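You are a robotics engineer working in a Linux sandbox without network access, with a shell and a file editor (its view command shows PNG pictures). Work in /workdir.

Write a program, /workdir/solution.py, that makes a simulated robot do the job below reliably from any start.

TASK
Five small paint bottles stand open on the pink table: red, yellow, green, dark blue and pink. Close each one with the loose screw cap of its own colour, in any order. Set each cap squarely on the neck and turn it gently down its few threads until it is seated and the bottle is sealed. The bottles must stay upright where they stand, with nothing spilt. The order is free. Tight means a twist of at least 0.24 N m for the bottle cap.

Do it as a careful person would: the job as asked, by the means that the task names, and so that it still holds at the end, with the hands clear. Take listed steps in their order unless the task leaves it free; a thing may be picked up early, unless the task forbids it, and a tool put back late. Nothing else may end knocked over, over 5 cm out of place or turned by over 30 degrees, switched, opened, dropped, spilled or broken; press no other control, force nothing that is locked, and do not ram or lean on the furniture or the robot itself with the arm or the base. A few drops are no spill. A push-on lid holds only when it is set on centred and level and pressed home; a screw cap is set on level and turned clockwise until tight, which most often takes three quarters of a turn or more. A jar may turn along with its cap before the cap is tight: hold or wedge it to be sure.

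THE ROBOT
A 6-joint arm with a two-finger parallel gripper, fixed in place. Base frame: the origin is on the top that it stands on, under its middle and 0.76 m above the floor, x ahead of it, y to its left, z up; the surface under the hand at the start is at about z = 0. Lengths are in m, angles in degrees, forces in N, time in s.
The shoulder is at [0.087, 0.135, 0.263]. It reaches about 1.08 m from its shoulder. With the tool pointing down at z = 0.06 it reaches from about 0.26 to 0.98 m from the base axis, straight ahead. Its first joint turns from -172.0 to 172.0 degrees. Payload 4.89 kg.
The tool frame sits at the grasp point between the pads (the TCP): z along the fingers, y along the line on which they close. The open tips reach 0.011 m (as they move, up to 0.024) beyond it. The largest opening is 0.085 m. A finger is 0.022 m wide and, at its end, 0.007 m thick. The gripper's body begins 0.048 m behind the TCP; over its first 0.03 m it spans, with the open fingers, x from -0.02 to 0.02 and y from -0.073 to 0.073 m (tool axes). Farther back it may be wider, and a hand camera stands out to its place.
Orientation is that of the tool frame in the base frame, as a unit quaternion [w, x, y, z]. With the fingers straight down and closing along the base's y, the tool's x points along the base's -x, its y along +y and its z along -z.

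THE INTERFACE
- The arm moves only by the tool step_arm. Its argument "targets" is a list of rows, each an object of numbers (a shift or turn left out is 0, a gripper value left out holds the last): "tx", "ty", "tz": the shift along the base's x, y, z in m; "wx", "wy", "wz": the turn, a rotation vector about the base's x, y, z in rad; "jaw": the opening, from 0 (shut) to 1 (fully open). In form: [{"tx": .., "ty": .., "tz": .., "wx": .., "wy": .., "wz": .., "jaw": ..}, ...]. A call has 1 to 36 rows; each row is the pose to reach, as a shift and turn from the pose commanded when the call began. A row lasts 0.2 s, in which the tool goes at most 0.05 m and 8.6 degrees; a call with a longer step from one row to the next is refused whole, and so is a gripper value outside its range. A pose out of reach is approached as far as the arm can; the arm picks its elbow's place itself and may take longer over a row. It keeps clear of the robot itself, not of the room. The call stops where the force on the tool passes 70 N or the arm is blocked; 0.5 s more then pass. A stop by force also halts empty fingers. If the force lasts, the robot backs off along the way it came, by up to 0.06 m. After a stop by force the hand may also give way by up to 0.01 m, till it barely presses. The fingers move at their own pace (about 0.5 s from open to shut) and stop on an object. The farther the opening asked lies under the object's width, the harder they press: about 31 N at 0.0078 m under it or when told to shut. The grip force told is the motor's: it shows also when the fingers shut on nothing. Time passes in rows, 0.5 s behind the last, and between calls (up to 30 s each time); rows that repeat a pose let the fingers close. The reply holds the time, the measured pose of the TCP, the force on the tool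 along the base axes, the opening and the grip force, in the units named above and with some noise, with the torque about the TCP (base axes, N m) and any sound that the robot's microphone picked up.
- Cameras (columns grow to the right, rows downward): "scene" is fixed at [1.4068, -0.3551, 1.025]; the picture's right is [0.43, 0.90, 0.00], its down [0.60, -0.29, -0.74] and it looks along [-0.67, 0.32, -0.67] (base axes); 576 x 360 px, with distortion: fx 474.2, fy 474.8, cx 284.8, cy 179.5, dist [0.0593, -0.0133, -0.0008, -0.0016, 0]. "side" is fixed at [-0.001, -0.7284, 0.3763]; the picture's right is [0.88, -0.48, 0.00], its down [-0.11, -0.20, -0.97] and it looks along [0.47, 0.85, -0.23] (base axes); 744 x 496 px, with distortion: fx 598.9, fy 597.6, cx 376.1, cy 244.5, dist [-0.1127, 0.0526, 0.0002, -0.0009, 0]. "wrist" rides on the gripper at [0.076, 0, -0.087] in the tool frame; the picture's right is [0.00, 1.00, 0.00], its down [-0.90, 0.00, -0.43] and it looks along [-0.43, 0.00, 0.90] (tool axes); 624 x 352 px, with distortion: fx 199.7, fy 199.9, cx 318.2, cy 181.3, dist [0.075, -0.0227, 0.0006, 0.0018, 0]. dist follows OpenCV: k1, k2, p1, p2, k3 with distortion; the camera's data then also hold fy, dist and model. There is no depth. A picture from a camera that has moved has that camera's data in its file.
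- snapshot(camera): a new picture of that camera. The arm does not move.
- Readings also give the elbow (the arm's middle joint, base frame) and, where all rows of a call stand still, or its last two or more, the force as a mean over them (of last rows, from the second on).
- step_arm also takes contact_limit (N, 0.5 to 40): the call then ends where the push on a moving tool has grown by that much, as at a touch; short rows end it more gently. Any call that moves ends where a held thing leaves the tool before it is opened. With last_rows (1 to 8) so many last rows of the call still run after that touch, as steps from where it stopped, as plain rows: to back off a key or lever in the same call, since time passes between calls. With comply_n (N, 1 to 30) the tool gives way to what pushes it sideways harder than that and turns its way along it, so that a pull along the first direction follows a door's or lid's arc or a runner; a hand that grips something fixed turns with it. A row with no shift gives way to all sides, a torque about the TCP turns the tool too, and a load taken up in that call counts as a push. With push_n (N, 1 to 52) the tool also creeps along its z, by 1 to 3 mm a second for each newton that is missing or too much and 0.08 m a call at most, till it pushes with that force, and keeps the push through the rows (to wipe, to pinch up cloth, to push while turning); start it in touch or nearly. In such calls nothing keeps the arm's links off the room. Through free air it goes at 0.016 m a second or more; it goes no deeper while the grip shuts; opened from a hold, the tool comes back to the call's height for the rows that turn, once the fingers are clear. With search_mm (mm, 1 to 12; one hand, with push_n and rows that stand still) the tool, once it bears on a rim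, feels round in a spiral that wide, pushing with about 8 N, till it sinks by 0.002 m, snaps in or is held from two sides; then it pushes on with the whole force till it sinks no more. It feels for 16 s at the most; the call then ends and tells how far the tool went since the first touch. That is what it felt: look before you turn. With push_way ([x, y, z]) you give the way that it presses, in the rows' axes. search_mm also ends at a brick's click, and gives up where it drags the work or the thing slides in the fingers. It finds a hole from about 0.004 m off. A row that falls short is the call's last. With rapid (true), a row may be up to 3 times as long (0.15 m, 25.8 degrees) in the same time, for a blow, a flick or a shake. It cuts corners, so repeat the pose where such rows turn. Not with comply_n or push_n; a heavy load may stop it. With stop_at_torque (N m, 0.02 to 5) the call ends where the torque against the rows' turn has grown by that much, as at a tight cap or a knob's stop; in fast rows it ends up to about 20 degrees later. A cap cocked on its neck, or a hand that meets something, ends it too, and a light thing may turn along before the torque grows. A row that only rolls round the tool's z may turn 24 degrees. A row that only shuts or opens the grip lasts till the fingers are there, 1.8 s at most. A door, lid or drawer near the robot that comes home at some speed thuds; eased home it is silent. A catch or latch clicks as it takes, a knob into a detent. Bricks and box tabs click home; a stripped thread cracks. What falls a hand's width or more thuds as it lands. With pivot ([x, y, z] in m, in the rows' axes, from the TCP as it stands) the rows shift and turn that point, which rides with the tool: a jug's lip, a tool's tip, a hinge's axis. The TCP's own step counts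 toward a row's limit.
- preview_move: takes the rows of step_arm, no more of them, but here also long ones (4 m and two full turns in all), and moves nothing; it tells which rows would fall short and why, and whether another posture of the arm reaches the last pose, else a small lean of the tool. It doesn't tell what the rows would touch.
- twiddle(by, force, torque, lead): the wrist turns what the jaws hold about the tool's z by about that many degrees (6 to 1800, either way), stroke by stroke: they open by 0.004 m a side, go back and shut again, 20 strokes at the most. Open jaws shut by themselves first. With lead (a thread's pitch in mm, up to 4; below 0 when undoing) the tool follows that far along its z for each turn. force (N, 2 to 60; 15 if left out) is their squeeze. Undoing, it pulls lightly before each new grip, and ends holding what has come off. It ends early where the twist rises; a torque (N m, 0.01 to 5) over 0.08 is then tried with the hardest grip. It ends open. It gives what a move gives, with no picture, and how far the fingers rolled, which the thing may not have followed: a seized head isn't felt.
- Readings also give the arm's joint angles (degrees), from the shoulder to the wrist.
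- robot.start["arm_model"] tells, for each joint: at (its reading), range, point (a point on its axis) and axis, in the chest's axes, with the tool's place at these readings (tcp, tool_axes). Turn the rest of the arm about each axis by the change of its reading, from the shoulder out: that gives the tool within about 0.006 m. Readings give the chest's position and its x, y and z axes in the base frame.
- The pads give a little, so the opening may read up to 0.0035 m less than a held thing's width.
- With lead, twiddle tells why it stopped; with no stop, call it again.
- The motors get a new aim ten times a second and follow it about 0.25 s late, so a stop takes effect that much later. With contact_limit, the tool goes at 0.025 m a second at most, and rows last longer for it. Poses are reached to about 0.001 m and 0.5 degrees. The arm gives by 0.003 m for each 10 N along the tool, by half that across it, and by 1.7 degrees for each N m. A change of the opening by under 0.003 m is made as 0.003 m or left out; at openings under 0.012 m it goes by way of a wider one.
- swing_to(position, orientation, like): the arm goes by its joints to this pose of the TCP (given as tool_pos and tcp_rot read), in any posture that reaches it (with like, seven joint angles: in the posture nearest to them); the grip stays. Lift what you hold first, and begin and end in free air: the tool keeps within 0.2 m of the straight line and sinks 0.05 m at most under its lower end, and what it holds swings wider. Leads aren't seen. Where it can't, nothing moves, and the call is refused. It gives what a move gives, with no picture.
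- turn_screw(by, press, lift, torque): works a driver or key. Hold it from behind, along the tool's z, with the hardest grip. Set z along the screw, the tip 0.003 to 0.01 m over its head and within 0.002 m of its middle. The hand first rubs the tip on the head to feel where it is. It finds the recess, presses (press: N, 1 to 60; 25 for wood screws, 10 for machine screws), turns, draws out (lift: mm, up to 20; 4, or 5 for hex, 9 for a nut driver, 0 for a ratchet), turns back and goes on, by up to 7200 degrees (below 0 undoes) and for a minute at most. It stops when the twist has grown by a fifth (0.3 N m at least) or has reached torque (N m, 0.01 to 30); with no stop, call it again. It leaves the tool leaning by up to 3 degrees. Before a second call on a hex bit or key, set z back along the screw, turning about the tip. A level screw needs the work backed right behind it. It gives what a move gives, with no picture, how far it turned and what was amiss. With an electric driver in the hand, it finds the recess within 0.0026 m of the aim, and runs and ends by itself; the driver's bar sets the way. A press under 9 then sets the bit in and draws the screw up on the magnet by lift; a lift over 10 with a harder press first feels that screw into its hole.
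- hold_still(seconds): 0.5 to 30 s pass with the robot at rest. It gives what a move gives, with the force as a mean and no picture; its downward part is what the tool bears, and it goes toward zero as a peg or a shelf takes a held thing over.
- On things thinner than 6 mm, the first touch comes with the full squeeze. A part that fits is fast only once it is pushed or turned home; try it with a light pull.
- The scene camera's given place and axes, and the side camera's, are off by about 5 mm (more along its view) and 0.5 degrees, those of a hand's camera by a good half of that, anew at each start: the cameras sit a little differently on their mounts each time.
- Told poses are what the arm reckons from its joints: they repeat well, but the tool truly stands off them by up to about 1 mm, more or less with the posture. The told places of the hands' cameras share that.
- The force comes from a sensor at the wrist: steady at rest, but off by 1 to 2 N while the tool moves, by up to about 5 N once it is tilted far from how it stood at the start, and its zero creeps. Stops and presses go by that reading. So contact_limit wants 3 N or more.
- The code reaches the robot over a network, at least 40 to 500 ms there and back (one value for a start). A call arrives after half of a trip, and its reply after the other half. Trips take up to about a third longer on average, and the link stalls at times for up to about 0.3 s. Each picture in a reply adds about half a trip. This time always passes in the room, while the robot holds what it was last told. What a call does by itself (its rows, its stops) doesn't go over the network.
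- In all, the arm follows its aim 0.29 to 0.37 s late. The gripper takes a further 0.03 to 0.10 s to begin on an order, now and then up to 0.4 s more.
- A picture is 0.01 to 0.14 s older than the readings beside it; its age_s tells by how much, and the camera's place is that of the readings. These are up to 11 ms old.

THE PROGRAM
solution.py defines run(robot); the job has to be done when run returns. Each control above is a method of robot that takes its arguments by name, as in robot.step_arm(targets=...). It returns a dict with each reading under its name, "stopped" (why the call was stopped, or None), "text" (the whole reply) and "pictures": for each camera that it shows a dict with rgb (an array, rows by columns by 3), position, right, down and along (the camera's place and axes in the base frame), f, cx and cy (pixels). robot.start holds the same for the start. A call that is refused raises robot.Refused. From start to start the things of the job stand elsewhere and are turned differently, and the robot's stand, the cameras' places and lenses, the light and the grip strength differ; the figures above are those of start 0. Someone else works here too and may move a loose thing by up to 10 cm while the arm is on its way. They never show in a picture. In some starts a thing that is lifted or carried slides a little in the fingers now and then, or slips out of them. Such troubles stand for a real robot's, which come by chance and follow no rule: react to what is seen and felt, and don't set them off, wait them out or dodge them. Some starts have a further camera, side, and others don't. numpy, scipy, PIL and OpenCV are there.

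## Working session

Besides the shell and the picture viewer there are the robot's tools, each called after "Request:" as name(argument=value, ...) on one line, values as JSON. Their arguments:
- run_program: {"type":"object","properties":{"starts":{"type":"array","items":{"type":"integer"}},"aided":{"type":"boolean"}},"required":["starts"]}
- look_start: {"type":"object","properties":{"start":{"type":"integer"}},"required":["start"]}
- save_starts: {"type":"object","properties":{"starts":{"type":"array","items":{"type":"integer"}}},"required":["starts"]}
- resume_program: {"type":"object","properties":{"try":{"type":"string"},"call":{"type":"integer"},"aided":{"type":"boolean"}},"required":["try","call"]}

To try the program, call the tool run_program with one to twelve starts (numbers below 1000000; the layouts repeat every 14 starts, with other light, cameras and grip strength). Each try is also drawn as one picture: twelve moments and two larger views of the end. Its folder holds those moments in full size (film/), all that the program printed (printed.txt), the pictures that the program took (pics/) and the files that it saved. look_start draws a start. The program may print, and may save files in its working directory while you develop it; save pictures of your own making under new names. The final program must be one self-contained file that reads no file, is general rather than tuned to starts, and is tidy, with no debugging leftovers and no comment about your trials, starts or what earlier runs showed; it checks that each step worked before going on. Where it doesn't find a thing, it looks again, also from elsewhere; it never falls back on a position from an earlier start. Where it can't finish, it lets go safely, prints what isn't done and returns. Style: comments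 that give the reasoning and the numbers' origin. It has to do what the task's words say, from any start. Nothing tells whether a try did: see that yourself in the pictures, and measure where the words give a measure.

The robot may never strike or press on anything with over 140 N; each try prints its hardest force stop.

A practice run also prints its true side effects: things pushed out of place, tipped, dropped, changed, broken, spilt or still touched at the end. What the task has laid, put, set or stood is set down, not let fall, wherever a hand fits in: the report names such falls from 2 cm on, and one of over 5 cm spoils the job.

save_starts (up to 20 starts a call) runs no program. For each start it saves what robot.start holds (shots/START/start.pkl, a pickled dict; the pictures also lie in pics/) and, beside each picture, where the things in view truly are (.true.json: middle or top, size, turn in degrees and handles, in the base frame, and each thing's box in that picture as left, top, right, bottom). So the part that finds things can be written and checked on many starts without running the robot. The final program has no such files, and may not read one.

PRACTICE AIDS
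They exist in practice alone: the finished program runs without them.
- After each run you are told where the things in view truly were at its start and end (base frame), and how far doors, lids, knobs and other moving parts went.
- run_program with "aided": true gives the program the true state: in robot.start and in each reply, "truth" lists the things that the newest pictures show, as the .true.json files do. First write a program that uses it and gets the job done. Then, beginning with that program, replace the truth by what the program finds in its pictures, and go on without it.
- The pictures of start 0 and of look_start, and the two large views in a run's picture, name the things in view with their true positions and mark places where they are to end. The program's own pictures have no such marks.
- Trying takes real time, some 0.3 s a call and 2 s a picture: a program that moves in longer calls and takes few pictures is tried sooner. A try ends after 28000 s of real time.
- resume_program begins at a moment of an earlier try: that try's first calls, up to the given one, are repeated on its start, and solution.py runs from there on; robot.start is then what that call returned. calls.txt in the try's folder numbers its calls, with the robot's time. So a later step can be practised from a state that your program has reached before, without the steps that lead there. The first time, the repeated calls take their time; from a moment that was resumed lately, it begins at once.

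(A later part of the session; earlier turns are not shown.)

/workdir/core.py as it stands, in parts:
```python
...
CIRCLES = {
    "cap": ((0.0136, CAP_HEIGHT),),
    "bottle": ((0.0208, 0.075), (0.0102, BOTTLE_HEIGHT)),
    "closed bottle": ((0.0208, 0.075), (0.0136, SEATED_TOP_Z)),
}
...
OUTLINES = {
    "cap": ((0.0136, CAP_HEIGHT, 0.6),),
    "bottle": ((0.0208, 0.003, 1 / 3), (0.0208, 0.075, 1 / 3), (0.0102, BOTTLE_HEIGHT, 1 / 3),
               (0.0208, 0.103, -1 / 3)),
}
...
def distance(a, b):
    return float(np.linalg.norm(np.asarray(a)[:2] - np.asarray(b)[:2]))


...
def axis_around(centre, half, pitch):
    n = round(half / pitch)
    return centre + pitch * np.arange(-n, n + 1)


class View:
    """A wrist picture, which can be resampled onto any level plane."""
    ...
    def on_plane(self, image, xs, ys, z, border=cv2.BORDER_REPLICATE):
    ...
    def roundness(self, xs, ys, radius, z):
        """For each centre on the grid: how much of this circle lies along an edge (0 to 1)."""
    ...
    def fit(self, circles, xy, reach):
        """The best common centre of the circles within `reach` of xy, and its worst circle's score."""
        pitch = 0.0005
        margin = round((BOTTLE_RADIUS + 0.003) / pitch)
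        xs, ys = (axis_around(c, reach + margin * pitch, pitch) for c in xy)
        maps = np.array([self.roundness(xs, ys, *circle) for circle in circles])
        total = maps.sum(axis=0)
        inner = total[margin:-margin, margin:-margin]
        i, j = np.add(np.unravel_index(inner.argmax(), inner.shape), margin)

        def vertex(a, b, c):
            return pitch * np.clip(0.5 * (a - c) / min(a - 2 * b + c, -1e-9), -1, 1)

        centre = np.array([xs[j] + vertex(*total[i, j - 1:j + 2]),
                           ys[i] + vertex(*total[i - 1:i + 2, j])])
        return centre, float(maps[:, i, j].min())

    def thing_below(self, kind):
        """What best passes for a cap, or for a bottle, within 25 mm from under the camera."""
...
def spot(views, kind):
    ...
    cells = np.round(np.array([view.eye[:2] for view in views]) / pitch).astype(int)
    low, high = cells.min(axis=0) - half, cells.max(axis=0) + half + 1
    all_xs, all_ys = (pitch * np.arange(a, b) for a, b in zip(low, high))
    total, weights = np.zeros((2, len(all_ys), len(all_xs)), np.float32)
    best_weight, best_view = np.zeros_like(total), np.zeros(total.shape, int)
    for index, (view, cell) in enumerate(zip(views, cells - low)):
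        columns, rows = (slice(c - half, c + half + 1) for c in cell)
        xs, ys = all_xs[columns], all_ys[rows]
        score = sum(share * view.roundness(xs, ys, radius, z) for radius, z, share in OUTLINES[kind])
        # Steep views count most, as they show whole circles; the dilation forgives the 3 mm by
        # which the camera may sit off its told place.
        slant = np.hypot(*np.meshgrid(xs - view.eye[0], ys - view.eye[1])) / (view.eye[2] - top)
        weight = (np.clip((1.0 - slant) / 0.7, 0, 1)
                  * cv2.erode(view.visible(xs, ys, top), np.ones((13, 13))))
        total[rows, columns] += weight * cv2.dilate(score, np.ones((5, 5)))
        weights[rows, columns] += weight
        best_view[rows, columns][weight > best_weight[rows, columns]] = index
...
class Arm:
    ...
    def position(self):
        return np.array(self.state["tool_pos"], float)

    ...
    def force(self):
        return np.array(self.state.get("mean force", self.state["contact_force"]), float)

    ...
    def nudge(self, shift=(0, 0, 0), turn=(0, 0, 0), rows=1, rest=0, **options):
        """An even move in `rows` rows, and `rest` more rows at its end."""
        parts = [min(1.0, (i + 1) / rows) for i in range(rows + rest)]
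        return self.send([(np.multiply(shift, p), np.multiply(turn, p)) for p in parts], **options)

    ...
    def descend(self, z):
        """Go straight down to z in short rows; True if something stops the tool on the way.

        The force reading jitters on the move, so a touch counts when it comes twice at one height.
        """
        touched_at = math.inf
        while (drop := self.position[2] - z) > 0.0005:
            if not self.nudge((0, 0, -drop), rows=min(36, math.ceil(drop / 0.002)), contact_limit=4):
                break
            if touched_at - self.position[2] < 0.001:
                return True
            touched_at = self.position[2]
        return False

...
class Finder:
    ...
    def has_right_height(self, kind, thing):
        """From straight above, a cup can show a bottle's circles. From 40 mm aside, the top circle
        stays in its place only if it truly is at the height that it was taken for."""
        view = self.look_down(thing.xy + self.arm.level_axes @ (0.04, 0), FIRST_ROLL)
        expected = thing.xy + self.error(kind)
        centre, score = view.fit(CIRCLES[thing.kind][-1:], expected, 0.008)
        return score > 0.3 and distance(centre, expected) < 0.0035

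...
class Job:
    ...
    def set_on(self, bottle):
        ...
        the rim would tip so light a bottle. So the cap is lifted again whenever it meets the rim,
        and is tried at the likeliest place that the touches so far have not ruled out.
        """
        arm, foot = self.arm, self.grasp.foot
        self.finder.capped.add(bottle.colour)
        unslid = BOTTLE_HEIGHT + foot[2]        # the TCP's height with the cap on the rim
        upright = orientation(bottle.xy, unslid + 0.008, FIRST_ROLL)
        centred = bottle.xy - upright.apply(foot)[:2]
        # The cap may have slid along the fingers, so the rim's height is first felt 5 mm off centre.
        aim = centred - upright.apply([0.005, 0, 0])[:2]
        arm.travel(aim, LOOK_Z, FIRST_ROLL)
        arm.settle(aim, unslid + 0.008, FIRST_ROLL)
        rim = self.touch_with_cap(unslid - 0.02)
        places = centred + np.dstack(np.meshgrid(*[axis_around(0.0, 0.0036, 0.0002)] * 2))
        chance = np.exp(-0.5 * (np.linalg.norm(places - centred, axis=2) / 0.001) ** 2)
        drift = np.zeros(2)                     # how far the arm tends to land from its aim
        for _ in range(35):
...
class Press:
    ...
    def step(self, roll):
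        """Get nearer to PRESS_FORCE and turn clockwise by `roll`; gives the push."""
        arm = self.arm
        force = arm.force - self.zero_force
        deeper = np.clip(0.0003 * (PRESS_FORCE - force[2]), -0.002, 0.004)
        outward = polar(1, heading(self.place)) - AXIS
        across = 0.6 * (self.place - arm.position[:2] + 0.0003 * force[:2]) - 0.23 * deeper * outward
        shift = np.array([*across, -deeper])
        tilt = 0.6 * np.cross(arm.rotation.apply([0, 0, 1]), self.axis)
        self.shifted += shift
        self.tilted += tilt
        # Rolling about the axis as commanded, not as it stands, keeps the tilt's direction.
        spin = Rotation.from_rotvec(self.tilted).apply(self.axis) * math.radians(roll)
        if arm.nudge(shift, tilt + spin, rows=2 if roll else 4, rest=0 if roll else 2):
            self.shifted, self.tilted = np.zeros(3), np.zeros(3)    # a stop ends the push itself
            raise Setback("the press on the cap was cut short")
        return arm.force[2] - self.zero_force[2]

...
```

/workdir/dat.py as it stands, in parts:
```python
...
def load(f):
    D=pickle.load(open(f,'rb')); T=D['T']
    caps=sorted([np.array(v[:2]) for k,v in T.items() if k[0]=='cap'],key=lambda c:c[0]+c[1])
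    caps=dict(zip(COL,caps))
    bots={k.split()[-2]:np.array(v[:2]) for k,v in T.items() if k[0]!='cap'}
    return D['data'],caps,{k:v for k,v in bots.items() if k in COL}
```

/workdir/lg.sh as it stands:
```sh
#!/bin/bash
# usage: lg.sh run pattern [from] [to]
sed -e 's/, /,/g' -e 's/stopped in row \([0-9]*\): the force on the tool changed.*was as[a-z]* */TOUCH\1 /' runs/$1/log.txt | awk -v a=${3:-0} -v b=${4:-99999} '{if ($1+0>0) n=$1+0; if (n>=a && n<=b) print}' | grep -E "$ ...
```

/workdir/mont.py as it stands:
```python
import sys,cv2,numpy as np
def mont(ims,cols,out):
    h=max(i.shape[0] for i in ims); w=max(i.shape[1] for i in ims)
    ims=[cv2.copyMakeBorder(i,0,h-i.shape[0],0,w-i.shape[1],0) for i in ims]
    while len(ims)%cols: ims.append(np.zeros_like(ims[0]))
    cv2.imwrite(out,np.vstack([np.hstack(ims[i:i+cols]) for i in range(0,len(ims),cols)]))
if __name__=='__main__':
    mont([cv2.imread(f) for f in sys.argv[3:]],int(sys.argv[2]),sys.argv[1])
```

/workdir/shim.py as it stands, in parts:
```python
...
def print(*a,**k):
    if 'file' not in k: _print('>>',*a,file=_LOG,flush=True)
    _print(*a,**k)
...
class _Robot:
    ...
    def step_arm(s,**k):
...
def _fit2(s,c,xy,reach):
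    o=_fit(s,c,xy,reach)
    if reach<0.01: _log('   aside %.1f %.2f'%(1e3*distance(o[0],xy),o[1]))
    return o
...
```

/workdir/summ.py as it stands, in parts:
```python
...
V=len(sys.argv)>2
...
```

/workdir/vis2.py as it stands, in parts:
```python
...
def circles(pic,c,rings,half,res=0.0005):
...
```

Request:
run_program(starts=[44,53,54], aided=true)

```text
start 44: the program ran to its end; ended at 1149 s after 755 calls; force stops 0; side effects: none; picture: runs/016_start44/film.png
truly, at the start (base frame, m): bottle of green watercolour middle [0.644, 0.193, 0.055], turned 102.0 degrees; bottle of red watercolour middle [0.472, -0.197, 0.055], turned -179.0 degrees; bottle of yellow watercolour middle [0.598, -0.304, 0.055], turned 113.0 degrees; bottle of dark blue watercolour middle [0.548, -0.155, 0.055], turned 158.0 degrees; bottle of pink watercolour middle [0.747, 0.007, 0.055], turned -161.0 degrees; bottle cap middle [0.551, -0.269, 0.008], turned 45.0 degrees; bottle cap middle [0.658, -0.163, 0.008], turned 45.0 degrees; bottle cap middle [0.445, -0.375, 0.008], turned 45.0 degrees; bottle cap middle [0.764, -0.057, 0.008], turned 45.0 degrees; blue-hub syringe middle [0.262, -0.235, 0.005], turned 149.0 degrees; innermost cup of the lying stack middle [0.296, -0.037, 0.03], turned -13.0 degrees; stacked paper cup middle [0.297, -0.032, 0.029], turned 175.0 degrees
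truly, at the end (base frame, m): bottle of green watercolour middle [0.644, 0.193, 0.055], turned 102.0 degrees; bottle of red watercolour middle [0.471, -0.197, 0.055], turned 165.0 degrees; bottle of yellow watercolour middle [0.598, -0.303, 0.055], turned 109.0 degrees; bottle of dark blue watercolour middle [0.548, -0.155, 0.055], turned 158.0 degrees; bottle of pink watercolour middle [0.747, 0.007, 0.055], turned -161.0 degrees; bottle cap middle [0.471, -0.197, 0.106], turned -122.0 degrees; bottle cap middle [0.598, -0.303, 0.106], turned 114.0 degrees; innermost cup of the lying stack middle [0.296, -0.037, 0.03], turned -13.0 degrees; stacked paper cup middle [0.297, -0.032, 0.029], turned 175.0 degrees; stacked paper cup middle [0.298, -0.027, 0.028], turned 154.0 degrees; stacked paper cup middle [0.299, -0.021, 0.027], turned -20.0 degrees; stacked paper cup middle [0.3, -0.016, 0.027], turned -5.0 degrees; stacked paper cup middle [0.301, -0.01, 0.026], turned -159.0 degrees; stacked paper cup middle [0.302, -0.005, 0.025], turned 169.0 degrees; scalloped card middle [0.44, 0.075, 0.001], turned 20.0 degrees; blue-hub syringe middle [0.262, -0.235, 0.005], turned 149.0 degrees
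truly, parts that move: blue-hub syringe plunger slides from 0 (shut) to 53 (open) mm: 30.6 at the start, 30.6 to 30.6 on the way, 30.6 at the end; turntable plate turns from 0 (shut) to 360 (open) degrees: -0 at the start, -0 to -0 on the way, -0 at the end; green-hub syringe plunger slides from 0 (shut) to 53 (open) mm: -0 at the start, -0 to -0 on the way, -0 at the end; yellow-hub syringe plunger slides from 0 (shut) to 53 (open) mm: 25.5 at the start, 25.5 to 25.5 on the way, 25.5 at the end
Setback at the dark blue bottle: the bottle was not found.
Setback at the red bottle: the bottle was not found.
The yellow bottle is closed and tight.
Setback at the green bottle: the bottle was not found.
Setback at the pink bottle: the bottle was not found.
Setback at the dark blue bottle: the bottle was not found.
The red bottle is closed and tight.
Setback at the green bottle: the bottle was not found.
Setback at the pink bottle: the bottle was not found.
Setback at the dark blue bottle: the bottle was not found.
Setback at the green bottle: the bottle was not found.
Setback at the pink bottle: the bottle was not found.
Setback at the dark blue bottle: the bottle was not found.
Setback at the green bottle: the bottle was not found.
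Setback at the pink bottle: the bottle was not found.
Setback at the dark blue bottle: the bottle was not found.
Setback at the green bottle: the bottle was not found.
Setback at the pink bottle: the bottle was not found.
Setback at the dark blue bottle: the bottle was not found.
Setback at the green bottle: the bottle was not found.
Setback at the pink bottle: the bottle was not found.
Not done: the dark blue bottle (the bottle was not found).
Not done: the green bottle (the bottle was not found).
Not done: the pink bottle (the bottle was not found).

start 53: the program ran to its end; ended at 875 s after 522 calls; force stops 0; side effects: none; picture: runs/016_start53/film.png
truly, at the start (base frame, m): bottle of green watercolour middle [0.78, 0.165, 0.055], turned -141.0 degrees; bottle of red watercolour middle [0.605, -0.234, 0.055], turned -89.0 degrees; bottle of yellow watercolour middle [0.786, -0.059, 0.055], turned 77.0 degrees; bottle of dark blue watercolour middle [0.31, -0.479, 0.055], turned 155.0 degrees; bottle of pink watercolour middle [0.601, 0.138, 0.055], turned 6.0 degrees; bottle cap middle [0.516, -0.233, 0.008], turned 45.0 degrees; bottle cap middle [0.622, -0.127, 0.008], turned 45.0 degrees; bottle cap middle [0.41, -0.339, 0.008], turned 45.0 degrees; innermost cup of the lying stack middle [0.26, -0.002, 0.03], turned -13.0 degrees; stacked paper cup middle [0.261, 0.003, 0.029], turned 175.0 degrees; stacked paper cup middle [0.262, 0.009, 0.028], turned 154.0 degrees; stacked paper cup middle [0.263, 0.014, 0.027], turned -20.0 degrees; blue-hub syringe middle [0.227, -0.2, 0.005], turned 149.0 degrees; stacked paper cup middle [0.264, 0.02, 0.027], turned -5.0 degrees; stacked paper cup middle [0.265, 0.025, 0.026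], turned -159.0 degrees; stacked paper cup middle [0.266, 0.03, 0.025], turned 169.0 degrees
truly, at the end (base frame, m): bottle of green watercolour middle [0.779, 0.164, 0.055], turned -162.0 degrees; bottle of red watercolour middle [0.604, -0.234, 0.055], turned -98.0 degrees; bottle of yellow watercolour middle [0.788, -0.06, 0.055], turned 61.0 degrees; bottle of dark blue watercolour middle [0.309, -0.479, 0.055], turned 144.0 degrees; bottle of pink watercolour middle [0.6, 0.139, 0.055], turned -3.0 degrees; bottle cap middle [0.6, 0.139, 0.106], turned 130.0 degrees; bottle cap middle [0.779, 0.164, 0.106], turned -55.0 degrees; scalloped card middle [0.405, 0.111, 0.001], turned 20.0 degrees; needle guard middle [0.677, 0.256, 0.005], turned -42.0 degrees; blank scalloped card middle [0.632, 0.352, 0.001], turned -155.0 degrees; spare paper cup middle [0.516, 0.41, 0.029], turned 65.0 degrees; yellow-hub syringe middle [0.703, 0.286, 0.005], turned -42.0 degrees; green-hub syringe middle [0.725, 0.257, 0.005], turned -49.0 degrees; green-hub syringe plunger middle [0.749, 0.277, 0.006], slid to -0.0 (shut 0.0, open 0.053); bottle cap middle [0.788, -0.06, 0.106], turned -36.0 degrees; stacked paper cup middle [0.266, 0.03, 0.025], turned 169.0 degrees
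truly, parts that move: blue-hub syringe plunger slides from 0 (shut) to 53 (open) mm: 30.6 at the start, 30.6 to 30.6 on the way, 30.6 at the end; turntable plate turns from 0 (shut) to 360 (open) degrees: -0 at the start, -0 to -0 on the way, -0 at the end; green-hub syringe plunger slides from 0 (shut) to 53 (open) mm: -0 at the start, -0 to -0 on the way, -0 at the end; yellow-hub syringe plunger slides from 0 (shut) to 53 (open) mm: 25.5 at the start, 25.5 to 25.5 on the way, 25.5 at the end
The dark blue bottle is closed and tight.
The red bottle is closed and tight.
The yellow bottle is closed and tight.
The green bottle is closed and tight.
The pink bottle is closed and tight.

start 54: the program ran to its end; ended at 1104 s after 662 calls; force stops 0; side effects: none; picture: runs/016_start54/film.png
truly, at the start (base frame, m): bottle of green watercolour middle [0.524, 0.214, 0.055], turned -30.0 degrees; bottle of red watercolour middle [0.514, -0.121, 0.055], turned 125.0 degrees; bottle of yellow watercolour middle [0.443, -0.25, 0.055], turned -65.0 degrees; bottle of dark blue watercolour middle [0.287, -0.371, 0.055], turned -21.0 degrees; bottle of pink watercolour middle [0.915, 0.294, 0.055], turned -10.0 degrees; scalloped card middle [0.405, 0.111, 0.001], turned 20.0 degrees; blank scalloped card middle [0.632, 0.352, 0.001], turned -155.0 degrees; spare paper cup middle [0.516, 0.41, 0.029], turned 65.0 degrees; stacked paper cup middle [0.266, 0.03, 0.025], turned 169.0 degrees; stacked paper cup middle [0.265, 0.025, 0.026], turned -159.0 degrees; stacked paper cup middle [0.264, 0.02, 0.027], turned -5.0 degrees; stacked paper cup middle [0.263, 0.014, 0.027], turned -20.0 degrees; stacked paper cup middle [0.262, 0.009,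 0.028], turned 154.0 degrees; yellow-hub syringe middle [0.703, 0.286, 0.005], turned -42.0 degrees; stacked paper cup middle [0.261, 0.003, 0.029], turned 175.0 degrees; innermost cup of the lying stack middle [0.26, -0.002, 0.03], turned -13.0 degrees
truly, at the end (base frame, m): bottle of green watercolour middle [0.525, 0.212, 0.055], turned -35.0 degrees; bottle of red watercolour middle [0.513, -0.12, 0.055], turned 112.0 degrees; bottle of yellow watercolour middle [0.444, -0.249, 0.055], turned -77.0 degrees; bottle of dark blue watercolour middle [0.289, -0.372, 0.055], turned -45.0 degrees; bottle of pink watercolour middle [0.916, 0.295, 0.055], turned -16.0 degrees; bottle cap middle [0.916, 0.295, 0.106], turned 151.0 degrees; needle guard middle [0.847, 0.382, 0.003], turned 115.0 degrees; green-hub syringe plunger middle [0.749, 0.277, 0.006], slid to -0.0 (shut 0.0, open 0.053); yellow-hub syringe plunger middle [0.741, 0.328, 0.007], slid to 0.0255 (shut 0.0, open 0.053); green-hub syringe middle [0.725, 0.257, 0.005], turned -49.0 degrees; yellow-hub syringe middle [0.703, 0.286, 0.005], turned -42.0 degrees; sponge middle [0.834, 0.453, 0.016]; blank scalloped card middle [0.632, 0.352, 0.001], turned -155.0 degrees; bottle cap middle [0.525, 0.212, 0.106], turned 152.0 degrees; bowl middle [0.742, 0.566, 0.026], turned 45.0 degrees; lab beaker middle [0.605, 0.499, 0.048], turned 75.0 degrees
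truly, parts that move: blue-hub syringe plunger slides from 0 (shut) to 53 (open) mm: 30.6 at the start, 30.6 to 30.6 on the way, 30.6 at the end; turntable plate turns from 0 (shut) to 360 (open) degrees: -0 at the start, -0 to -0 on the way, -0 at the end; green-hub syringe plunger slides from 0 (shut) to 53 (open) mm: -0 at the start, -0 to -0 on the way, -0 at the end; yellow-hub syringe plunger slides from 0 (shut) to 53 (open) mm: 25.5 at the start, 25.5 to 25.5 on the way, 25.5 at the end
The dark blue bottle is closed and tight.
The red bottle is closed and tight.
The yellow bottle is closed and tight.
The green bottle is closed and tight.
The pink bottle is closed and tight.
```

```bash
cd /workdir; python3 summ.py 016 | cut -c1-900 | head -24;  W=200 ./lg.sh 016_start44 'height|aside|below|spot' 0 130
```

```text
== 016_start44
   SURVEY25 no(bottle dark blue [ 0.5481 -0.1522] 0.68; 5.0 0.74) no(bottle green [0.6418 0.1958] 0.74; 6.0 0.70) no(bottle red [ 0.4718 -0.1935] 0.51; 5.4 0.57) no(bottle pink [0.5527 0.3766] 0.63; 8.9 0.25) no(bottle pink [0.7472 0.0081] 0.50; 4.3 0.56) low0.10 => Setback at the dark blue bottle: the bottle was not found.
   SURVEY22 no(bottle red [ 0.4721 -0.1964] 0.49; 5.3 0.57) no(bottle green [0.6441 0.1947] 0.75; 5.3 0.69) no(bottle dark blue [ 0.549 -0.1549] 0.68; 4.9 0.72) no(bottle pink [0.5527 0.3764] 0.66; 9.6 0.22) no(bottle pink [0.7472 0.0079] 0.50; 4.3 0.56) low0.07 => Setback at the red bottle: the bottle was not found.
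   SURVEY23 no(bottle dark blue [ 0.5487 -0.1549] 0.68; 5.3 0.72) no(bottle green [0.6442 0.1946] 0.75; 6.1 0.70) no(bottle red [ 0.472 -0.1966] 0.45; 5.5 0.57) no(bottle pink [0.7471 0.0081] 0.51; 4.3 0.57) no(bottle pink [0.5524 0.3764] 0.64; 3.5 0.28) SURVEY23 no(bottle green [0.6441 0.1945] 0.76; 5.6 0.70) no(bottle dark blue [ 0.549 -0.1549] 0.66; 5.6 0.72) no(bottle pink [0.5524 0.3754] 0.63; 10.0 0.26) no(bottle pink [0.7472 0.0079] 0.51; 4.2 0.55) SURVEY23 no(bottle green [0.6442 0.1945] 0.76; 6.1 0.69) no(bottle pink [0.7472 0.008 ] 0.49; 4.3 0.57) no(bottle dark blue [ 0.549 -0.1548] 0.69; 5.4 0.72) low0.09 no(bottle pink [0.5518 0.3752] 0.62; 9.1 0.20) SURVEY25 no(bottle pink [0.5522 0.3769] 0.63; 7.7 0.28) no(bottle green [0.6442 0.1946] 0.76; 6.6 0.71) no(bottle pink [0.747 0.0082] 0.49; 4.4 0.56) no(bottle dark blue [ 0.5489 -0.1552] 0.67; 4.8 0.71) low0.15 no(bottle yellow
   SURVEY22 no(bottle green [0.644 0.1945] 0.75; 6.6 0.70) no(bottle dark blue [ 0.5491 -0.155 ] 0.67; 5.4 0.71) no(bottle pink [0.7471 0.008 ] 0.50; 3.8 0.56) no(bottle pink [0.5527 0.3757] 0.64; 11.0 0.26) => Setback at the green bottle: the bottle was not found.
   SURVEY23 no(bottle pink [0.7471 0.0082] 0.50; 4.4 0.57) no(bottle green [0.644 0.1945] 0.75; 6.0 0.70) low0.11 no(bottle pink [0.5516 0.3751] 0.61; 10.7 0.24) no(bottle dark blue [ 0.5489 -0.1549] 0.66; 5.3 0.72) => Setback at the pink bottle: the bottle was not found.
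    => Setback at the dark blue bottle: the bottle was not found.
    => Setback at the green bottle: the bottle was not found.
    => Setback at the pink bottle: the bottle was not found.
    => Setback at the dark blue bottle: the bottle was not found.
    => Setback at the green bottle: the bottle was not found.
    => Setback at the pink bottle: the bottle was not found.
    => Setback at the dark blue bottle: the bottle was not found.
    => Setback at the green bottle: the bottle was not found.
    => Setback at the pink bottle: the bottle was not found.
    => Setback at the dark blue bottle: the bottle was not found.
    => Setback at the green bottle: the bottle was not found.
    => Setback at the pink bottle: the bottle was not found.
    => Setback at the dark blue bottle: the bottle was not found.
    => Setback at the green bottle: the bottle was not found.
    => Setback at the pink bottle: the bottle was not found.
    => Not done: the dark blue bottle (the bottle was not found).
    => Not done: the green bottle (the bottle was not found).
    => Not done: the pink bottle (the bottle was not found).
   spot cap 25 dark blue 0.37 [ 0.446 -0.376]; green 0.36 [ 0.765 -0.057]; yellow 0.31 [ 0.658 -0.164]; red 0.29 [ 0.552 -0.27 ]; pink 0.24 [0.873 0.05 ]; pink 0.19 [0.558 0.38 ]; red 0.19 [0.25  0.23
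   spot bottle 25 green 0.33 [0.646 0.194]; dark blue 0.30 [ 0.55  -0.156]; red 0.28 [ 0.474 -0.198]; yellow 0.27 [ 0.598 -0.306]; red 0.27 [0.243 0.222]; pink 0.22 [0.555 0.376]; dark blue 0.20 [0.37
   below bottle dark blue [ 0.5477 -0.1524] 0.67
   below bottle dark blue [ 0.5481 -0.1522] 0.68
57 has_right_height/travel t 88.8 d[27.4 -29.1 -1.0] [0.5256,-0.1232,0.1598] lean 0.0 0.0 roll -159.9 F [0.4,0.3,0.0] T [-0.04,0.08,0.0] w 0.0851 0.0  
58 has_right_height SNAP 28
   aside 5.0 0.74
   height bottle dark blue [ 0.5481 -0.1522] 0.68 False
   below bottle green [0.6418 0.1959] 0.76
   below bottle green [0.6418 0.1958] 0.74
63 has_right_height/travel t 95.5 d[39.2 -6.5 -0.6] [0.6068,0.2048,0.1593] lean -0.1 0.0 roll -159.9 F [-0.3,0.3,-0.2] T [-0.05,-0.01,0.01] w 0.0851 0.1  
64 has_right_height SNAP 31
   aside 6.0 0.70
   height bottle green [0.6418 0.1958] 0.74 False
   below bottle red [ 0.4717 -0.1936] 0.48
   below bottle red [ 0.4718 -0.1935] 0.51
69 has_right_height/travel t 102.6 d[23.2 -33.3 0.5] [0.4554,-0.1613,0.1606] lean 0.2 0.0 roll -160.0 F [0.0,0.7,-0.9] T [-0.11,0.0,0.0] w 0.0851 0.0  
70 has_right_height SNAP 34
   aside 5.4 0.57
   height bottle red [ 0.4718 -0.1935] 0.51 False
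   below bottle yellow [ 0.5989 -0.3004] 0.53
   below bottle yellow [ 0.599  -0.3003] 0.50
75 has_right_height/travel t 107.8 d[21.4 -33.5 0.0] [0.5815,-0.2683,0.1597] lean 0.1 0.1 roll -160.3 F [0.3,0.4,-0.4] T [-0.06,0.05,0.01] w 0.0851 0.0  
76 has_right_height SNAP 37
   aside 1.7 0.60
   height bottle yellow [ 0.599  -0.3003] 0.50 True
   below bottle yellow [ 0.6012 -0.3015] 0.52
   below bottle yellow [ 0.596  -0.3033] 0.51
   below bottle pink [0.55   0.3774] 0.63
86 has_right_height/travel t 134.0 d[37.0 5.8 0.5] [0.5172,0.3731,0.1602] lean -0.1 0.5 roll -160.1 F [0.0,0.6,-0.4] T [-0.09,-0.01,0.01] w 0.0851 0.0  
87 has_right_height SNAP 41
   aside 8.9 0.25
   height bottle pink [0.5527 0.3766] 0.63 False
   below bottle pink [0.7454 0.0103] 0.50
90 has_right_height/travel t 139.2 d[34.7 -16.1 -0.2] [0.7162,0.0268,0.1598] lean -0.2 -0.2 roll -160.2 F [-0.5,0.4,-0.4] T [-0.06,-0.05,0.01] w 0.0851 0.1  
91 has_right_height SNAP 43
   aside 4.3 0.56
   height bottle pink [0.7472 0.0081] 0.50 False
   below bottle red [ 0.566  -0.2675] 0.10
```

```bash
cd /workdir && cat > /tmp/s1.py <<'E'
import sys; sys.path.insert(0,'/workdir')
import pickle,cv2,numpy as np
from mont import mont
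from core import *
P=pickle.load(open('runs/016_start44/pics.pkl','rb'))
ims=[]
for i in (27,30,33,36,40,42):
    for j in (i-1,i):
        p=P[j]; V=View(p['pic']); t=min((t for t in p['truth'] if 'bottle of' in t['name'] or 'spare' in t['name']),key=lambda t:distance(t['centre'],View(P[i-1]['pic']).eye))
        xs,ys=(axis_around(c,0.035,0.00025) for c in t['centre'][:2])
        im=np.ascontiguousarray(V.on_plane(V.rgb,xs,ys,0.110).clip(0,255).astype(np.uint8)[:,:,::-1])
        for a in range(0,360,30): cv2.circle(im,(int(140+40.8*np.cos(np.radians(a))),int(140+40.8*np.sin(np.radians(a)))),1,(0,255,0),-1)
        ims.append(im)
mont(ims,4,'/tmp/a.png')
E
python3 /tmp/s1.py; python3 summ.py 016 | cut -c1-700 | tail -12
```

```text
    => Setback at the green bottle: the bottle was not found.
    => Setback at the pink bottle: the bottle was not found.
    => Not done: the dark blue bottle (the bottle was not found).
    => Not done: the green bottle (the bottle was not found).
    => Not done: the pink bottle (the bottle was not found).
   plain: x11 calls 755 1149.0 | aside max 1.7 min 0.56 top min 0.47
== 016_start53
   SURVEY22 no(bottle pink [0.6006 0.1382] 0.72; 4.1 0.66) low0.11 low0.07 SURVEY21 #150 grip36N rim137.3 x1 128.0 r128.0 r127.1 r126.3 r125.5 r125.6 #179 top138.0(154) 11 15 24 30 29 36 35 56N(144) z137.6 => OK
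   plain: x3 x4 x2 x1 calls 522 875.0 | aside max 1.3 min 0.63 top min 0.50
== 016_start54
   SURVEY22 no(bottle pink [0.9146 0.293 ] 0.58; 3.8 0.66) low0.08 SURVEY20 no(bottle pink [0.9148 0.2931] 0.59; 4.0 0.67) low0.06 #142 grip44N rim137.6 x1 128.1 r128.2 r127.6 r126.7 r125.8 r125.9 #170 top138.2(-37) 17 23 26 30 36 36 60N(-45) z138.0 => OK
   plain: x1 x6 x2 x11 calls 662 1103.8 | aside max 3.4 min 0.59 top min 0.56
```

View /tmp/a.png

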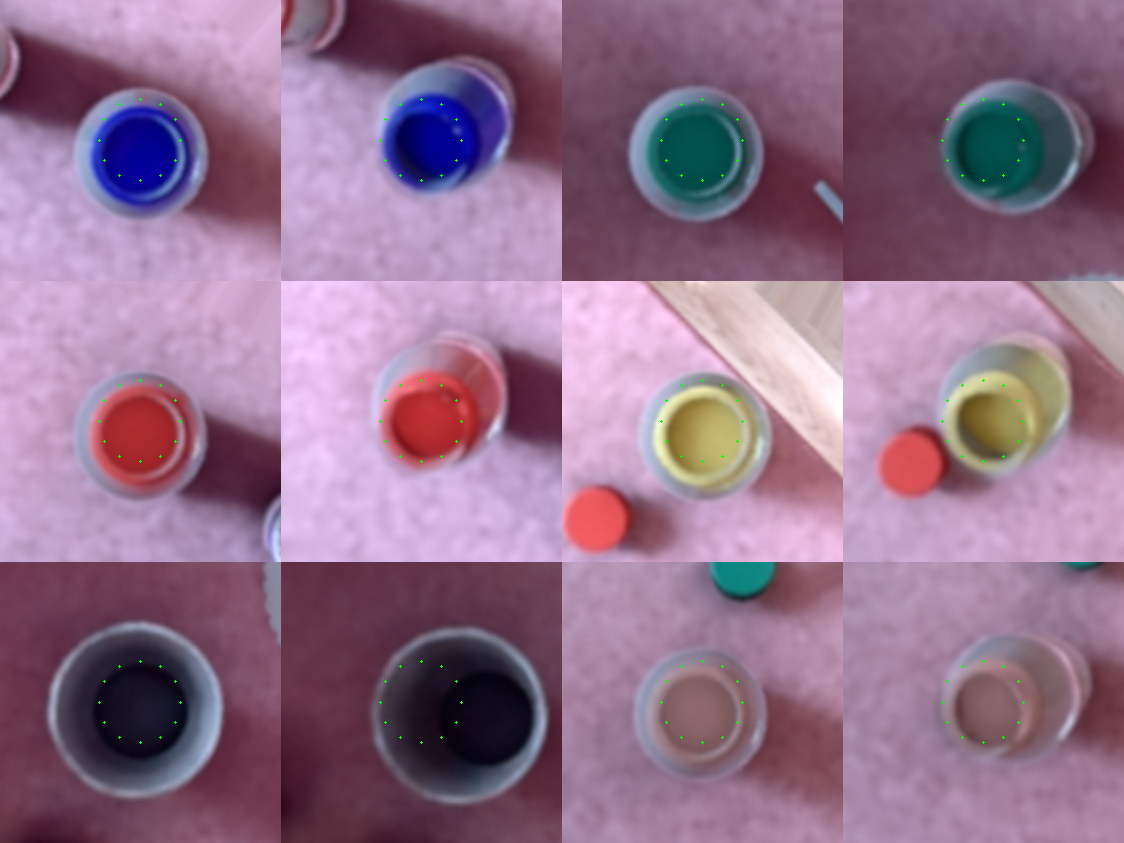

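```bash
cd /workdir && cat > /tmp/s7.py <<'E'
import re,glob,sys,numpy as np
for f in sorted(glob.glob('/workdir/runs/%s*/log.txt'%sys.argv[1])):
    print(f.split('/')[-2]); prev=None; acc={}; seq=[]
    for l in open(f):
        if l.startswith('>>'):
            if acc: print('   ',l.split()[2],{k:v for k,v in acc.items() if v},'rd',seq)
            prev=None; acc={}; seq=[]
        m=re.match(r'(\d+) (\S*) t ',l); y=re.findall(r'bot \[.*?\] (-?\d+)/(\d+)',l)
        if m and y and m[2].split('/')[0] in('set_on','run_down','tighten','let_go'):
            y=int(y[0][0])
            if prev is not None:
                d=(prev-y+180)%360-180; k=m[2].split('/')[0]; acc[k]=acc.get(k,0)+d
                if k=='run_down': seq.append(d)
            prev=y
E
python3 /tmp/s7.py 016; python3 /tmp/s7.py 015
```

```text
016_start44
    yellow {'set_on': -3, 'run_down': 2, 'tighten': 5} rd [0, 1, 1, 0, 0]
    red {'set_on': -1, 'run_down': 5, 'tighten': 12} rd [0, 3, 2, 0, 0]
016_start53
    dark {'run_down': 1, 'tighten': 10} rd [0, 1, 0, 0, 0]
    red {'run_down': 1, 'tighten': 8} rd [0, 0, 1, 0, 0]
    yellow {'set_on': -1, 'run_down': 11, 'tighten': 6} rd [0, 7, 2, 2, 0]
    green {'set_on': -1, 'run_down': 12, 'tighten': 10} rd [0, 8, 3, 1, 0]
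    pink {'set_on': -1, 'run_down': 6, 'tighten': 4} rd [0, 4, 2, 0, 0]
016_start54
    dark {'run_down': 16, 'tighten': 8} rd [0, 5, 8, 2, 1]
    red {'run_down': 7, 'tighten': 6} rd [0, 1, 4, 2, 0]
    yellow {'run_down': 6, 'tighten': 6} rd [0, 4, 1, 1, 0]
    green {'run_down': 2, 'tighten': 3} rd [0, 0, 0, 2, 0]
    pink {'run_down': 2, 'tighten': 4} rd [0, 0, 1, 1, 0]
015_start41
    dark {'run_down': 4, 'tighten': 5} rd [0, 2, 1, 1, 0]
    red {'run_down': 3, 'tighten': 11} rd [0, 1, 1, 1, 0]
    yellow {'set_on': -1, 'run_down': 2, 'tighten': 8} rd [0, 1, 1, 0, 0]
    green {'run_down': 5, 'tighten': 5} rd [0, 4, 0, 1, 0]
    pink {'set_on': -1, 'run_down': 4, 'tighten': 5} rd [0, 1, 2, 1, 0]
015_start42
    dark {'run_down': 1, 'tighten': 7} rd [0, 0, 0, 1, 0]
    red {'set_on': -1, 'run_down': 13, 'tighten': 7} rd [0, 4, 6, 3, 0]
    yellow {'run_down': 16, 'tighten': 7} rd [0, 4, 9, 3, 0]
    green {'run_down': 1, 'tighten': 7} rd [0, 0, 1, 0, 0]
    pink {'run_down': 2, 'tighten': 4} rd [0, 0, 1, 1, 0]
015_start44
    dark {'run_down': 1, 'tighten': 7} rd [0, 0, 1, 0, 0]
    yellow {'run_down': 2, 'tighten': 8} rd [0, 1, 0, 0, 1]
    green {'run_down': 2, 'tighten': 6} rd [0, 0, 1, 1, 0]
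015_start53
    dark {'set_on': -1, 'run_down': 4, 'tighten': 7} rd [0, 2, 1, 1, 0]
    red {'run_down': 1, 'tighten': 12} rd [0, 0, 0, 1, 0]
    yellow {'set_on': -1, 'run_down': 3, 'tighten': 7} rd [0, 1, 0, 2, 0]
    at {'set_on': 3} rd []
    green {'run_down': 5, 'tighten': 8} rd [0, 1, 3, 1, 0]
```

```bash
cd /workdir && W=200 ./lg.sh 016_start53 'run_down|let_go' 0 175; cat > solution.py <<'E'
import math
def run(robot):
    r=robot.step_arm(targets=[dict(wz=-math.radians(8*i)) for i in range(1,12)]); print(r['text'][:300])
    robot.step_arm(targets=[dict(jaw=0.6)]*4)
    robot.step_arm(targets=[dict(tz=0.02*i) for i in range(1,6)])
E
```

```text
161 run_down t 258.7 d[0.0 0.0 0.0] [0.3095,-0.4794,0.128] lean -0.1 0.1 roll -160.0 F [-0.61,2.33,13.58] T [0.16,0.14,0.01] w 0.0272 35.6   | bot [0.309,-0.479,0.055] 155/0 | cap [0.309,-0.48,0.109] 
162 run_down t 262.0 d[0.0 0.0 0.0] [0.3097,-0.4791,0.1271] lean -0.1 -0.1 roll -84.2 F [0.7,2.3,15.1] T [0.12,0.06,0.01] w 0.0272 35.9   | bot [0.309,-0.479,0.055] 154/0 | cap [0.309,-0.479,0.108] -4
163 run_down t 265.4 d[0.0 0.0 0.0] [0.3095,-0.4792,0.1263] lean 0.0 0.0 roll -8.2 F [0.7,1.1,15.4] T [0.23,0.09,0.03] w 0.0272 36.3   | bot [0.309,-0.479,0.055] 154/0 | cap [0.309,-0.479,0.107] -123/
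164 run_down t 268.7 d[0.0 0.0 0.0] [0.3092,-0.4792,0.1255] lean -0.1 -0.1 roll 67.6 F [-0.8,0.7,14.8] T [0.25,0.01,0.06] w 0.0272 35.8   | bot [0.309,-0.479,0.055] 154/0 | cap [0.309,-0.479,0.106] 16
165 run_down t 270.8 d[0.0 0.0 0.0] [0.3095,-0.4788,0.1256] lean -0.2 -0.2 roll 67.9 F [0.16,-0.49,2.69] T [0.06,0.06,0.01] w 0.0272 35.9   | bot [0.31,-0.479,0.055] 154/0 | cap [0.31,-0.479,0.106] 16
166 let_go/grip t 272.5 d[0.0 0.0 0.0] [0.3095,-0.4788,0.1256] lean -0.2 -0.2 roll 67.9 F [0.35,-0.34,0.4] T [0.02,0.07,0.02] w 0.0504 0.1   | bot [0.309,-0.479,0.055] 154/0 | cap [0.309,-0.479,0.106]
167 let_go/rise t 273.6 d[0.0 0.0 44.4] [0.3095,-0.4782,0.1702] lean -0.1 -0.1 roll 67.9 F [0.4,-0.5,0.3] T [0.06,0.06,-0.01] w 0.0504 0.1   | bot [0.309,-0.479,0.055] 154/0 | cap [0.309,-0.479,0.106]
```

Request:
resume_program(try="016_start53", call=165)

```text
start 53: the program ran to its end; ended at 277 s after 3 calls; force stops 0; side effects: none; picture: runs/017_start53/film.png
truly, at the start (base frame, m): bottle of green watercolour middle [0.78, 0.165, 0.055], turned -141.0 degrees; bottle of red watercolour middle [0.605, -0.234, 0.055], turned -89.0 degrees; bottle of yellow watercolour middle [0.786, -0.059, 0.055], turned 77.0 degrees; bottle of dark blue watercolour middle [0.31, -0.479, 0.055], turned 155.0 degrees; bottle of pink watercolour middle [0.601, 0.138, 0.055], turned 6.0 degrees; bottle cap middle [0.516, -0.233, 0.008], turned 45.0 degrees; bottle cap middle [0.622, -0.127, 0.008], turned 45.0 degrees; bottle cap middle [0.41, -0.339, 0.008], turned 45.0 degrees; innermost cup of the lying stack middle [0.26, -0.002, 0.03], turned -13.0 degrees; stacked paper cup middle [0.261, 0.003, 0.029], turned 175.0 degrees; stacked paper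 cup middle [0.262, 0.009, 0.028], turned 154.0 degrees; stacked paper cup middle [0.263, 0.014, 0.027], turned -20.0 degrees; blue-hub syringe middle [0.227, -0.2, 0.005], turned 149.0 degrees; stacked paper cup middle [0.264, 0.02, 0.027], turned -5.0 degrees; stacked paper cup middle [0.265, 0.025, 0.026], turned -159.0 degrees; stacked paper cup middle [0.266, 0.03, 0.025], turned 169.0 degrees
truly, at the end (base frame, m): bottle of green watercolour middle [0.78, 0.165, 0.055], turned -141.0 degrees; bottle of red watercolour middle [0.605, -0.234, 0.055], turned -89.0 degrees; bottle of yellow watercolour middle [0.786, -0.059, 0.055], turned 77.0 degrees; bottle of dark blue watercolour middle [0.31, -0.478, 0.055], turned 66.0 degrees; bottle of pink watercolour middle [0.601, 0.138, 0.055], turned 6.0 degrees; bottle cap middle [0.31, -0.478, 0.106], turned 73.0 degrees; blue-hub syringe plunger middle [0.195, -0.253, 0.007], slid to 0.0306 (shut 0.0, open 0.053); needle guard middle [0.129, -0.272, 0.003], turned 115.0 degrees; blue-hub syringe middle [0.227, -0.2, 0.005], turned 149.0 degrees; bottle cap middle [0.516, -0.233, 0.008], turned 45.0 degrees; cocktail stick middle [0.156, -0.157, 0.001], turned 145.0 degrees; cocktail stick middle [0.132, -0.142, 0.001], turned 152.0 degrees
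truly, parts that move: blue-hub syringe plunger slides from 0 (shut) to 53 (open) mm: 30.6 at the start, 30.6 to 30.6 on the way, 30.6 at the end; turntable plate turns from 0 (shut) to 360 (open) degrees: -0 at the start, -0 to -0 on the way, -0 at the end; green-hub syringe plunger slides from 0 (shut) to 53 (open) mm: -0 at the start, -0 to -0 on the way, -0 at the end; yellow-hub syringe plunger slides from 0 (shut) to 53 (open) mm: 25.5 at the start, 25.5 to 25.5 on the way, 25.5 at the end
time: 273.7
tool_pos: [0.3098, -0.4786, 0.1256]
tcp_rot: [-0.002, 0.897, -0.442, -0.001]
contact_force: [0.2, -0.5, 0.6]
ft_torque: [0.08, 0.01, 0.0]
gripper_width: 0.0272
finger_force: 35.9
joint angles: [-76.9, 22.0, 0.0, 115.5, 137.3, 89.9, 155.6]
elbow: [0.1031, -0.153, 0.657]
joints allow a tur
```

```bash
cd /workdir && cat > /tmp/ed.py <<'E'
s=open('/workdir/core.py').read()
def rep(a,b,cnt=1):
    global s
    assert s.count(a)==cnt,(s.count(a),a); s=s.replace(a,b)
rep('''        """From straight above, a cup can show a bottle's circles. From 40 mm aside, the top circle
        stays in its place only if it truly is at the height that it was taken for."""''',
'''        """From straight above, an empty cup shows a bottle's circles. From 40 mm aside, its bottom
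        appears shifted by 17 mm, while no circle of a real neck does by more than 7 mm."""''')
rep('''        centre, score = view.fit(CIRCLES[thing.kind][-1:], expected, 0.008)
        return score > 0.3 and distance(centre, expected) < 0.0035''','''        centre, score = view.fit(CIRCLES[thing.kind][-1:], expected, 0.02)
        return score > 0.35 and distance(centre, expected) < 0.009''')
rep('''"""The best common centre of the circles within `reach` of xy, and its worst circle's score."""''','''"""The circles' best common centre within `reach` of xy, and the worst one's score."""''')
rep('''        score = sum(share * view.roundness(xs, ys, radius, z) for radius, z, share in OUTLINES[kind])''','''        score = sum(share * view.roundness(xs, ys, r, z) for r, z, share in OUTLINES[kind])''')
rep('''            if not self.nudge((0, 0, -drop), rows=min(36, math.ceil(drop / 0.002)), contact_limit=4):''','''            rows = min(36, math.ceil(drop / 0.002))
            if not self.nudge((0, 0, -drop), rows=rows, contact_limit=4):''')
rep('''        # The cap may have slid along the fingers, so the rim's height is first felt 5 mm off centre.''','''        # The cap may have slid along the fingers, so the rim is first felt for, 5 mm off centre.''')
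rep('''        across = 0.6 * (self.place - arm.position[:2] + 0.0003 * force[:2]) - 0.23 * deeper * outward
        shift = np.array([*across, -deeper])''','''        astray = arm.position[:2] - 0.0003 * force[:2] - self.place
        shift = np.array([*(-0.6 * astray - 0.23 * deeper * outward), -deeper])''')
open('/workdir/core.py','w').write(s)
s=open('/workdir/shim.py').read()
rep("if reach<0.01:","if reach==0.02:")
open('/workdir/shim.py','w').write(s)
E
python3 /tmp/ed.py && cat core.py shim.py > solution.py && awk 'length>100{print FILENAME": "FNR}' core.py; cat > /tmp/s8.py <<'E'
import sys; sys.path.insert(0,'/workdir')
import pickle,glob,numpy as np
from core import *
R=[]
for f in glob.glob('runs/016_*/pics.pkl'):
    P=pickle.load(open(f,'rb'))
    for i,p in enumerate(P):
        if 'has_right' in p['where']:
            kind='cap' if False else None
            V0=View(P[i-1]['pic']); t=min(p['truth'],key=lambda t:distance(t['centre'],V0.eye)); kind='cap' if t['name']=='bottle cap' else 'bottle'
            th=V0.thing_below(kind); c,s=View(p['pic']).fit(CIRCLES[th.kind][-1:],th.xy,0.02)
            R.append((t['name'][:14],1e3*distance(c,th.xy),s))
for n in sorted({r[0] for r in R}):
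    a=np.array([r[1:] for r in R if r[0]==n]); print(n,len(a),a.min(0).round(2),a.max(0).round(2))
E
python3 /tmp/s8.py
```

```text
bottle cap 12 [0.07 0.6 ] [0.91 0.86]
bottle of dark 10 [1.26 0.64] [5.58 0.74]
bottle of gree 10 [1.3 0.6] [6.63 0.71]
bottle of pink 15 [0.89 0.55] [4.43 0.67]
bottle of red  6 [0.93 0.56] [5.5 0.7]
bottle of yell 4 [0.92 0.59] [5.92 0.68]
spare paper cu 8 [20.01  0.55] [20.7   0.61]
```

```bash
cd /workdir && sed -i 's/appears shifted by 17 mm/appears shifted by 20 mm/; s/distance(centre, expected) < 0.009/distance(centre, expected) < 0.011/' core.py && cat core.py shim.py > solution.py
```

```text
(no output)
```

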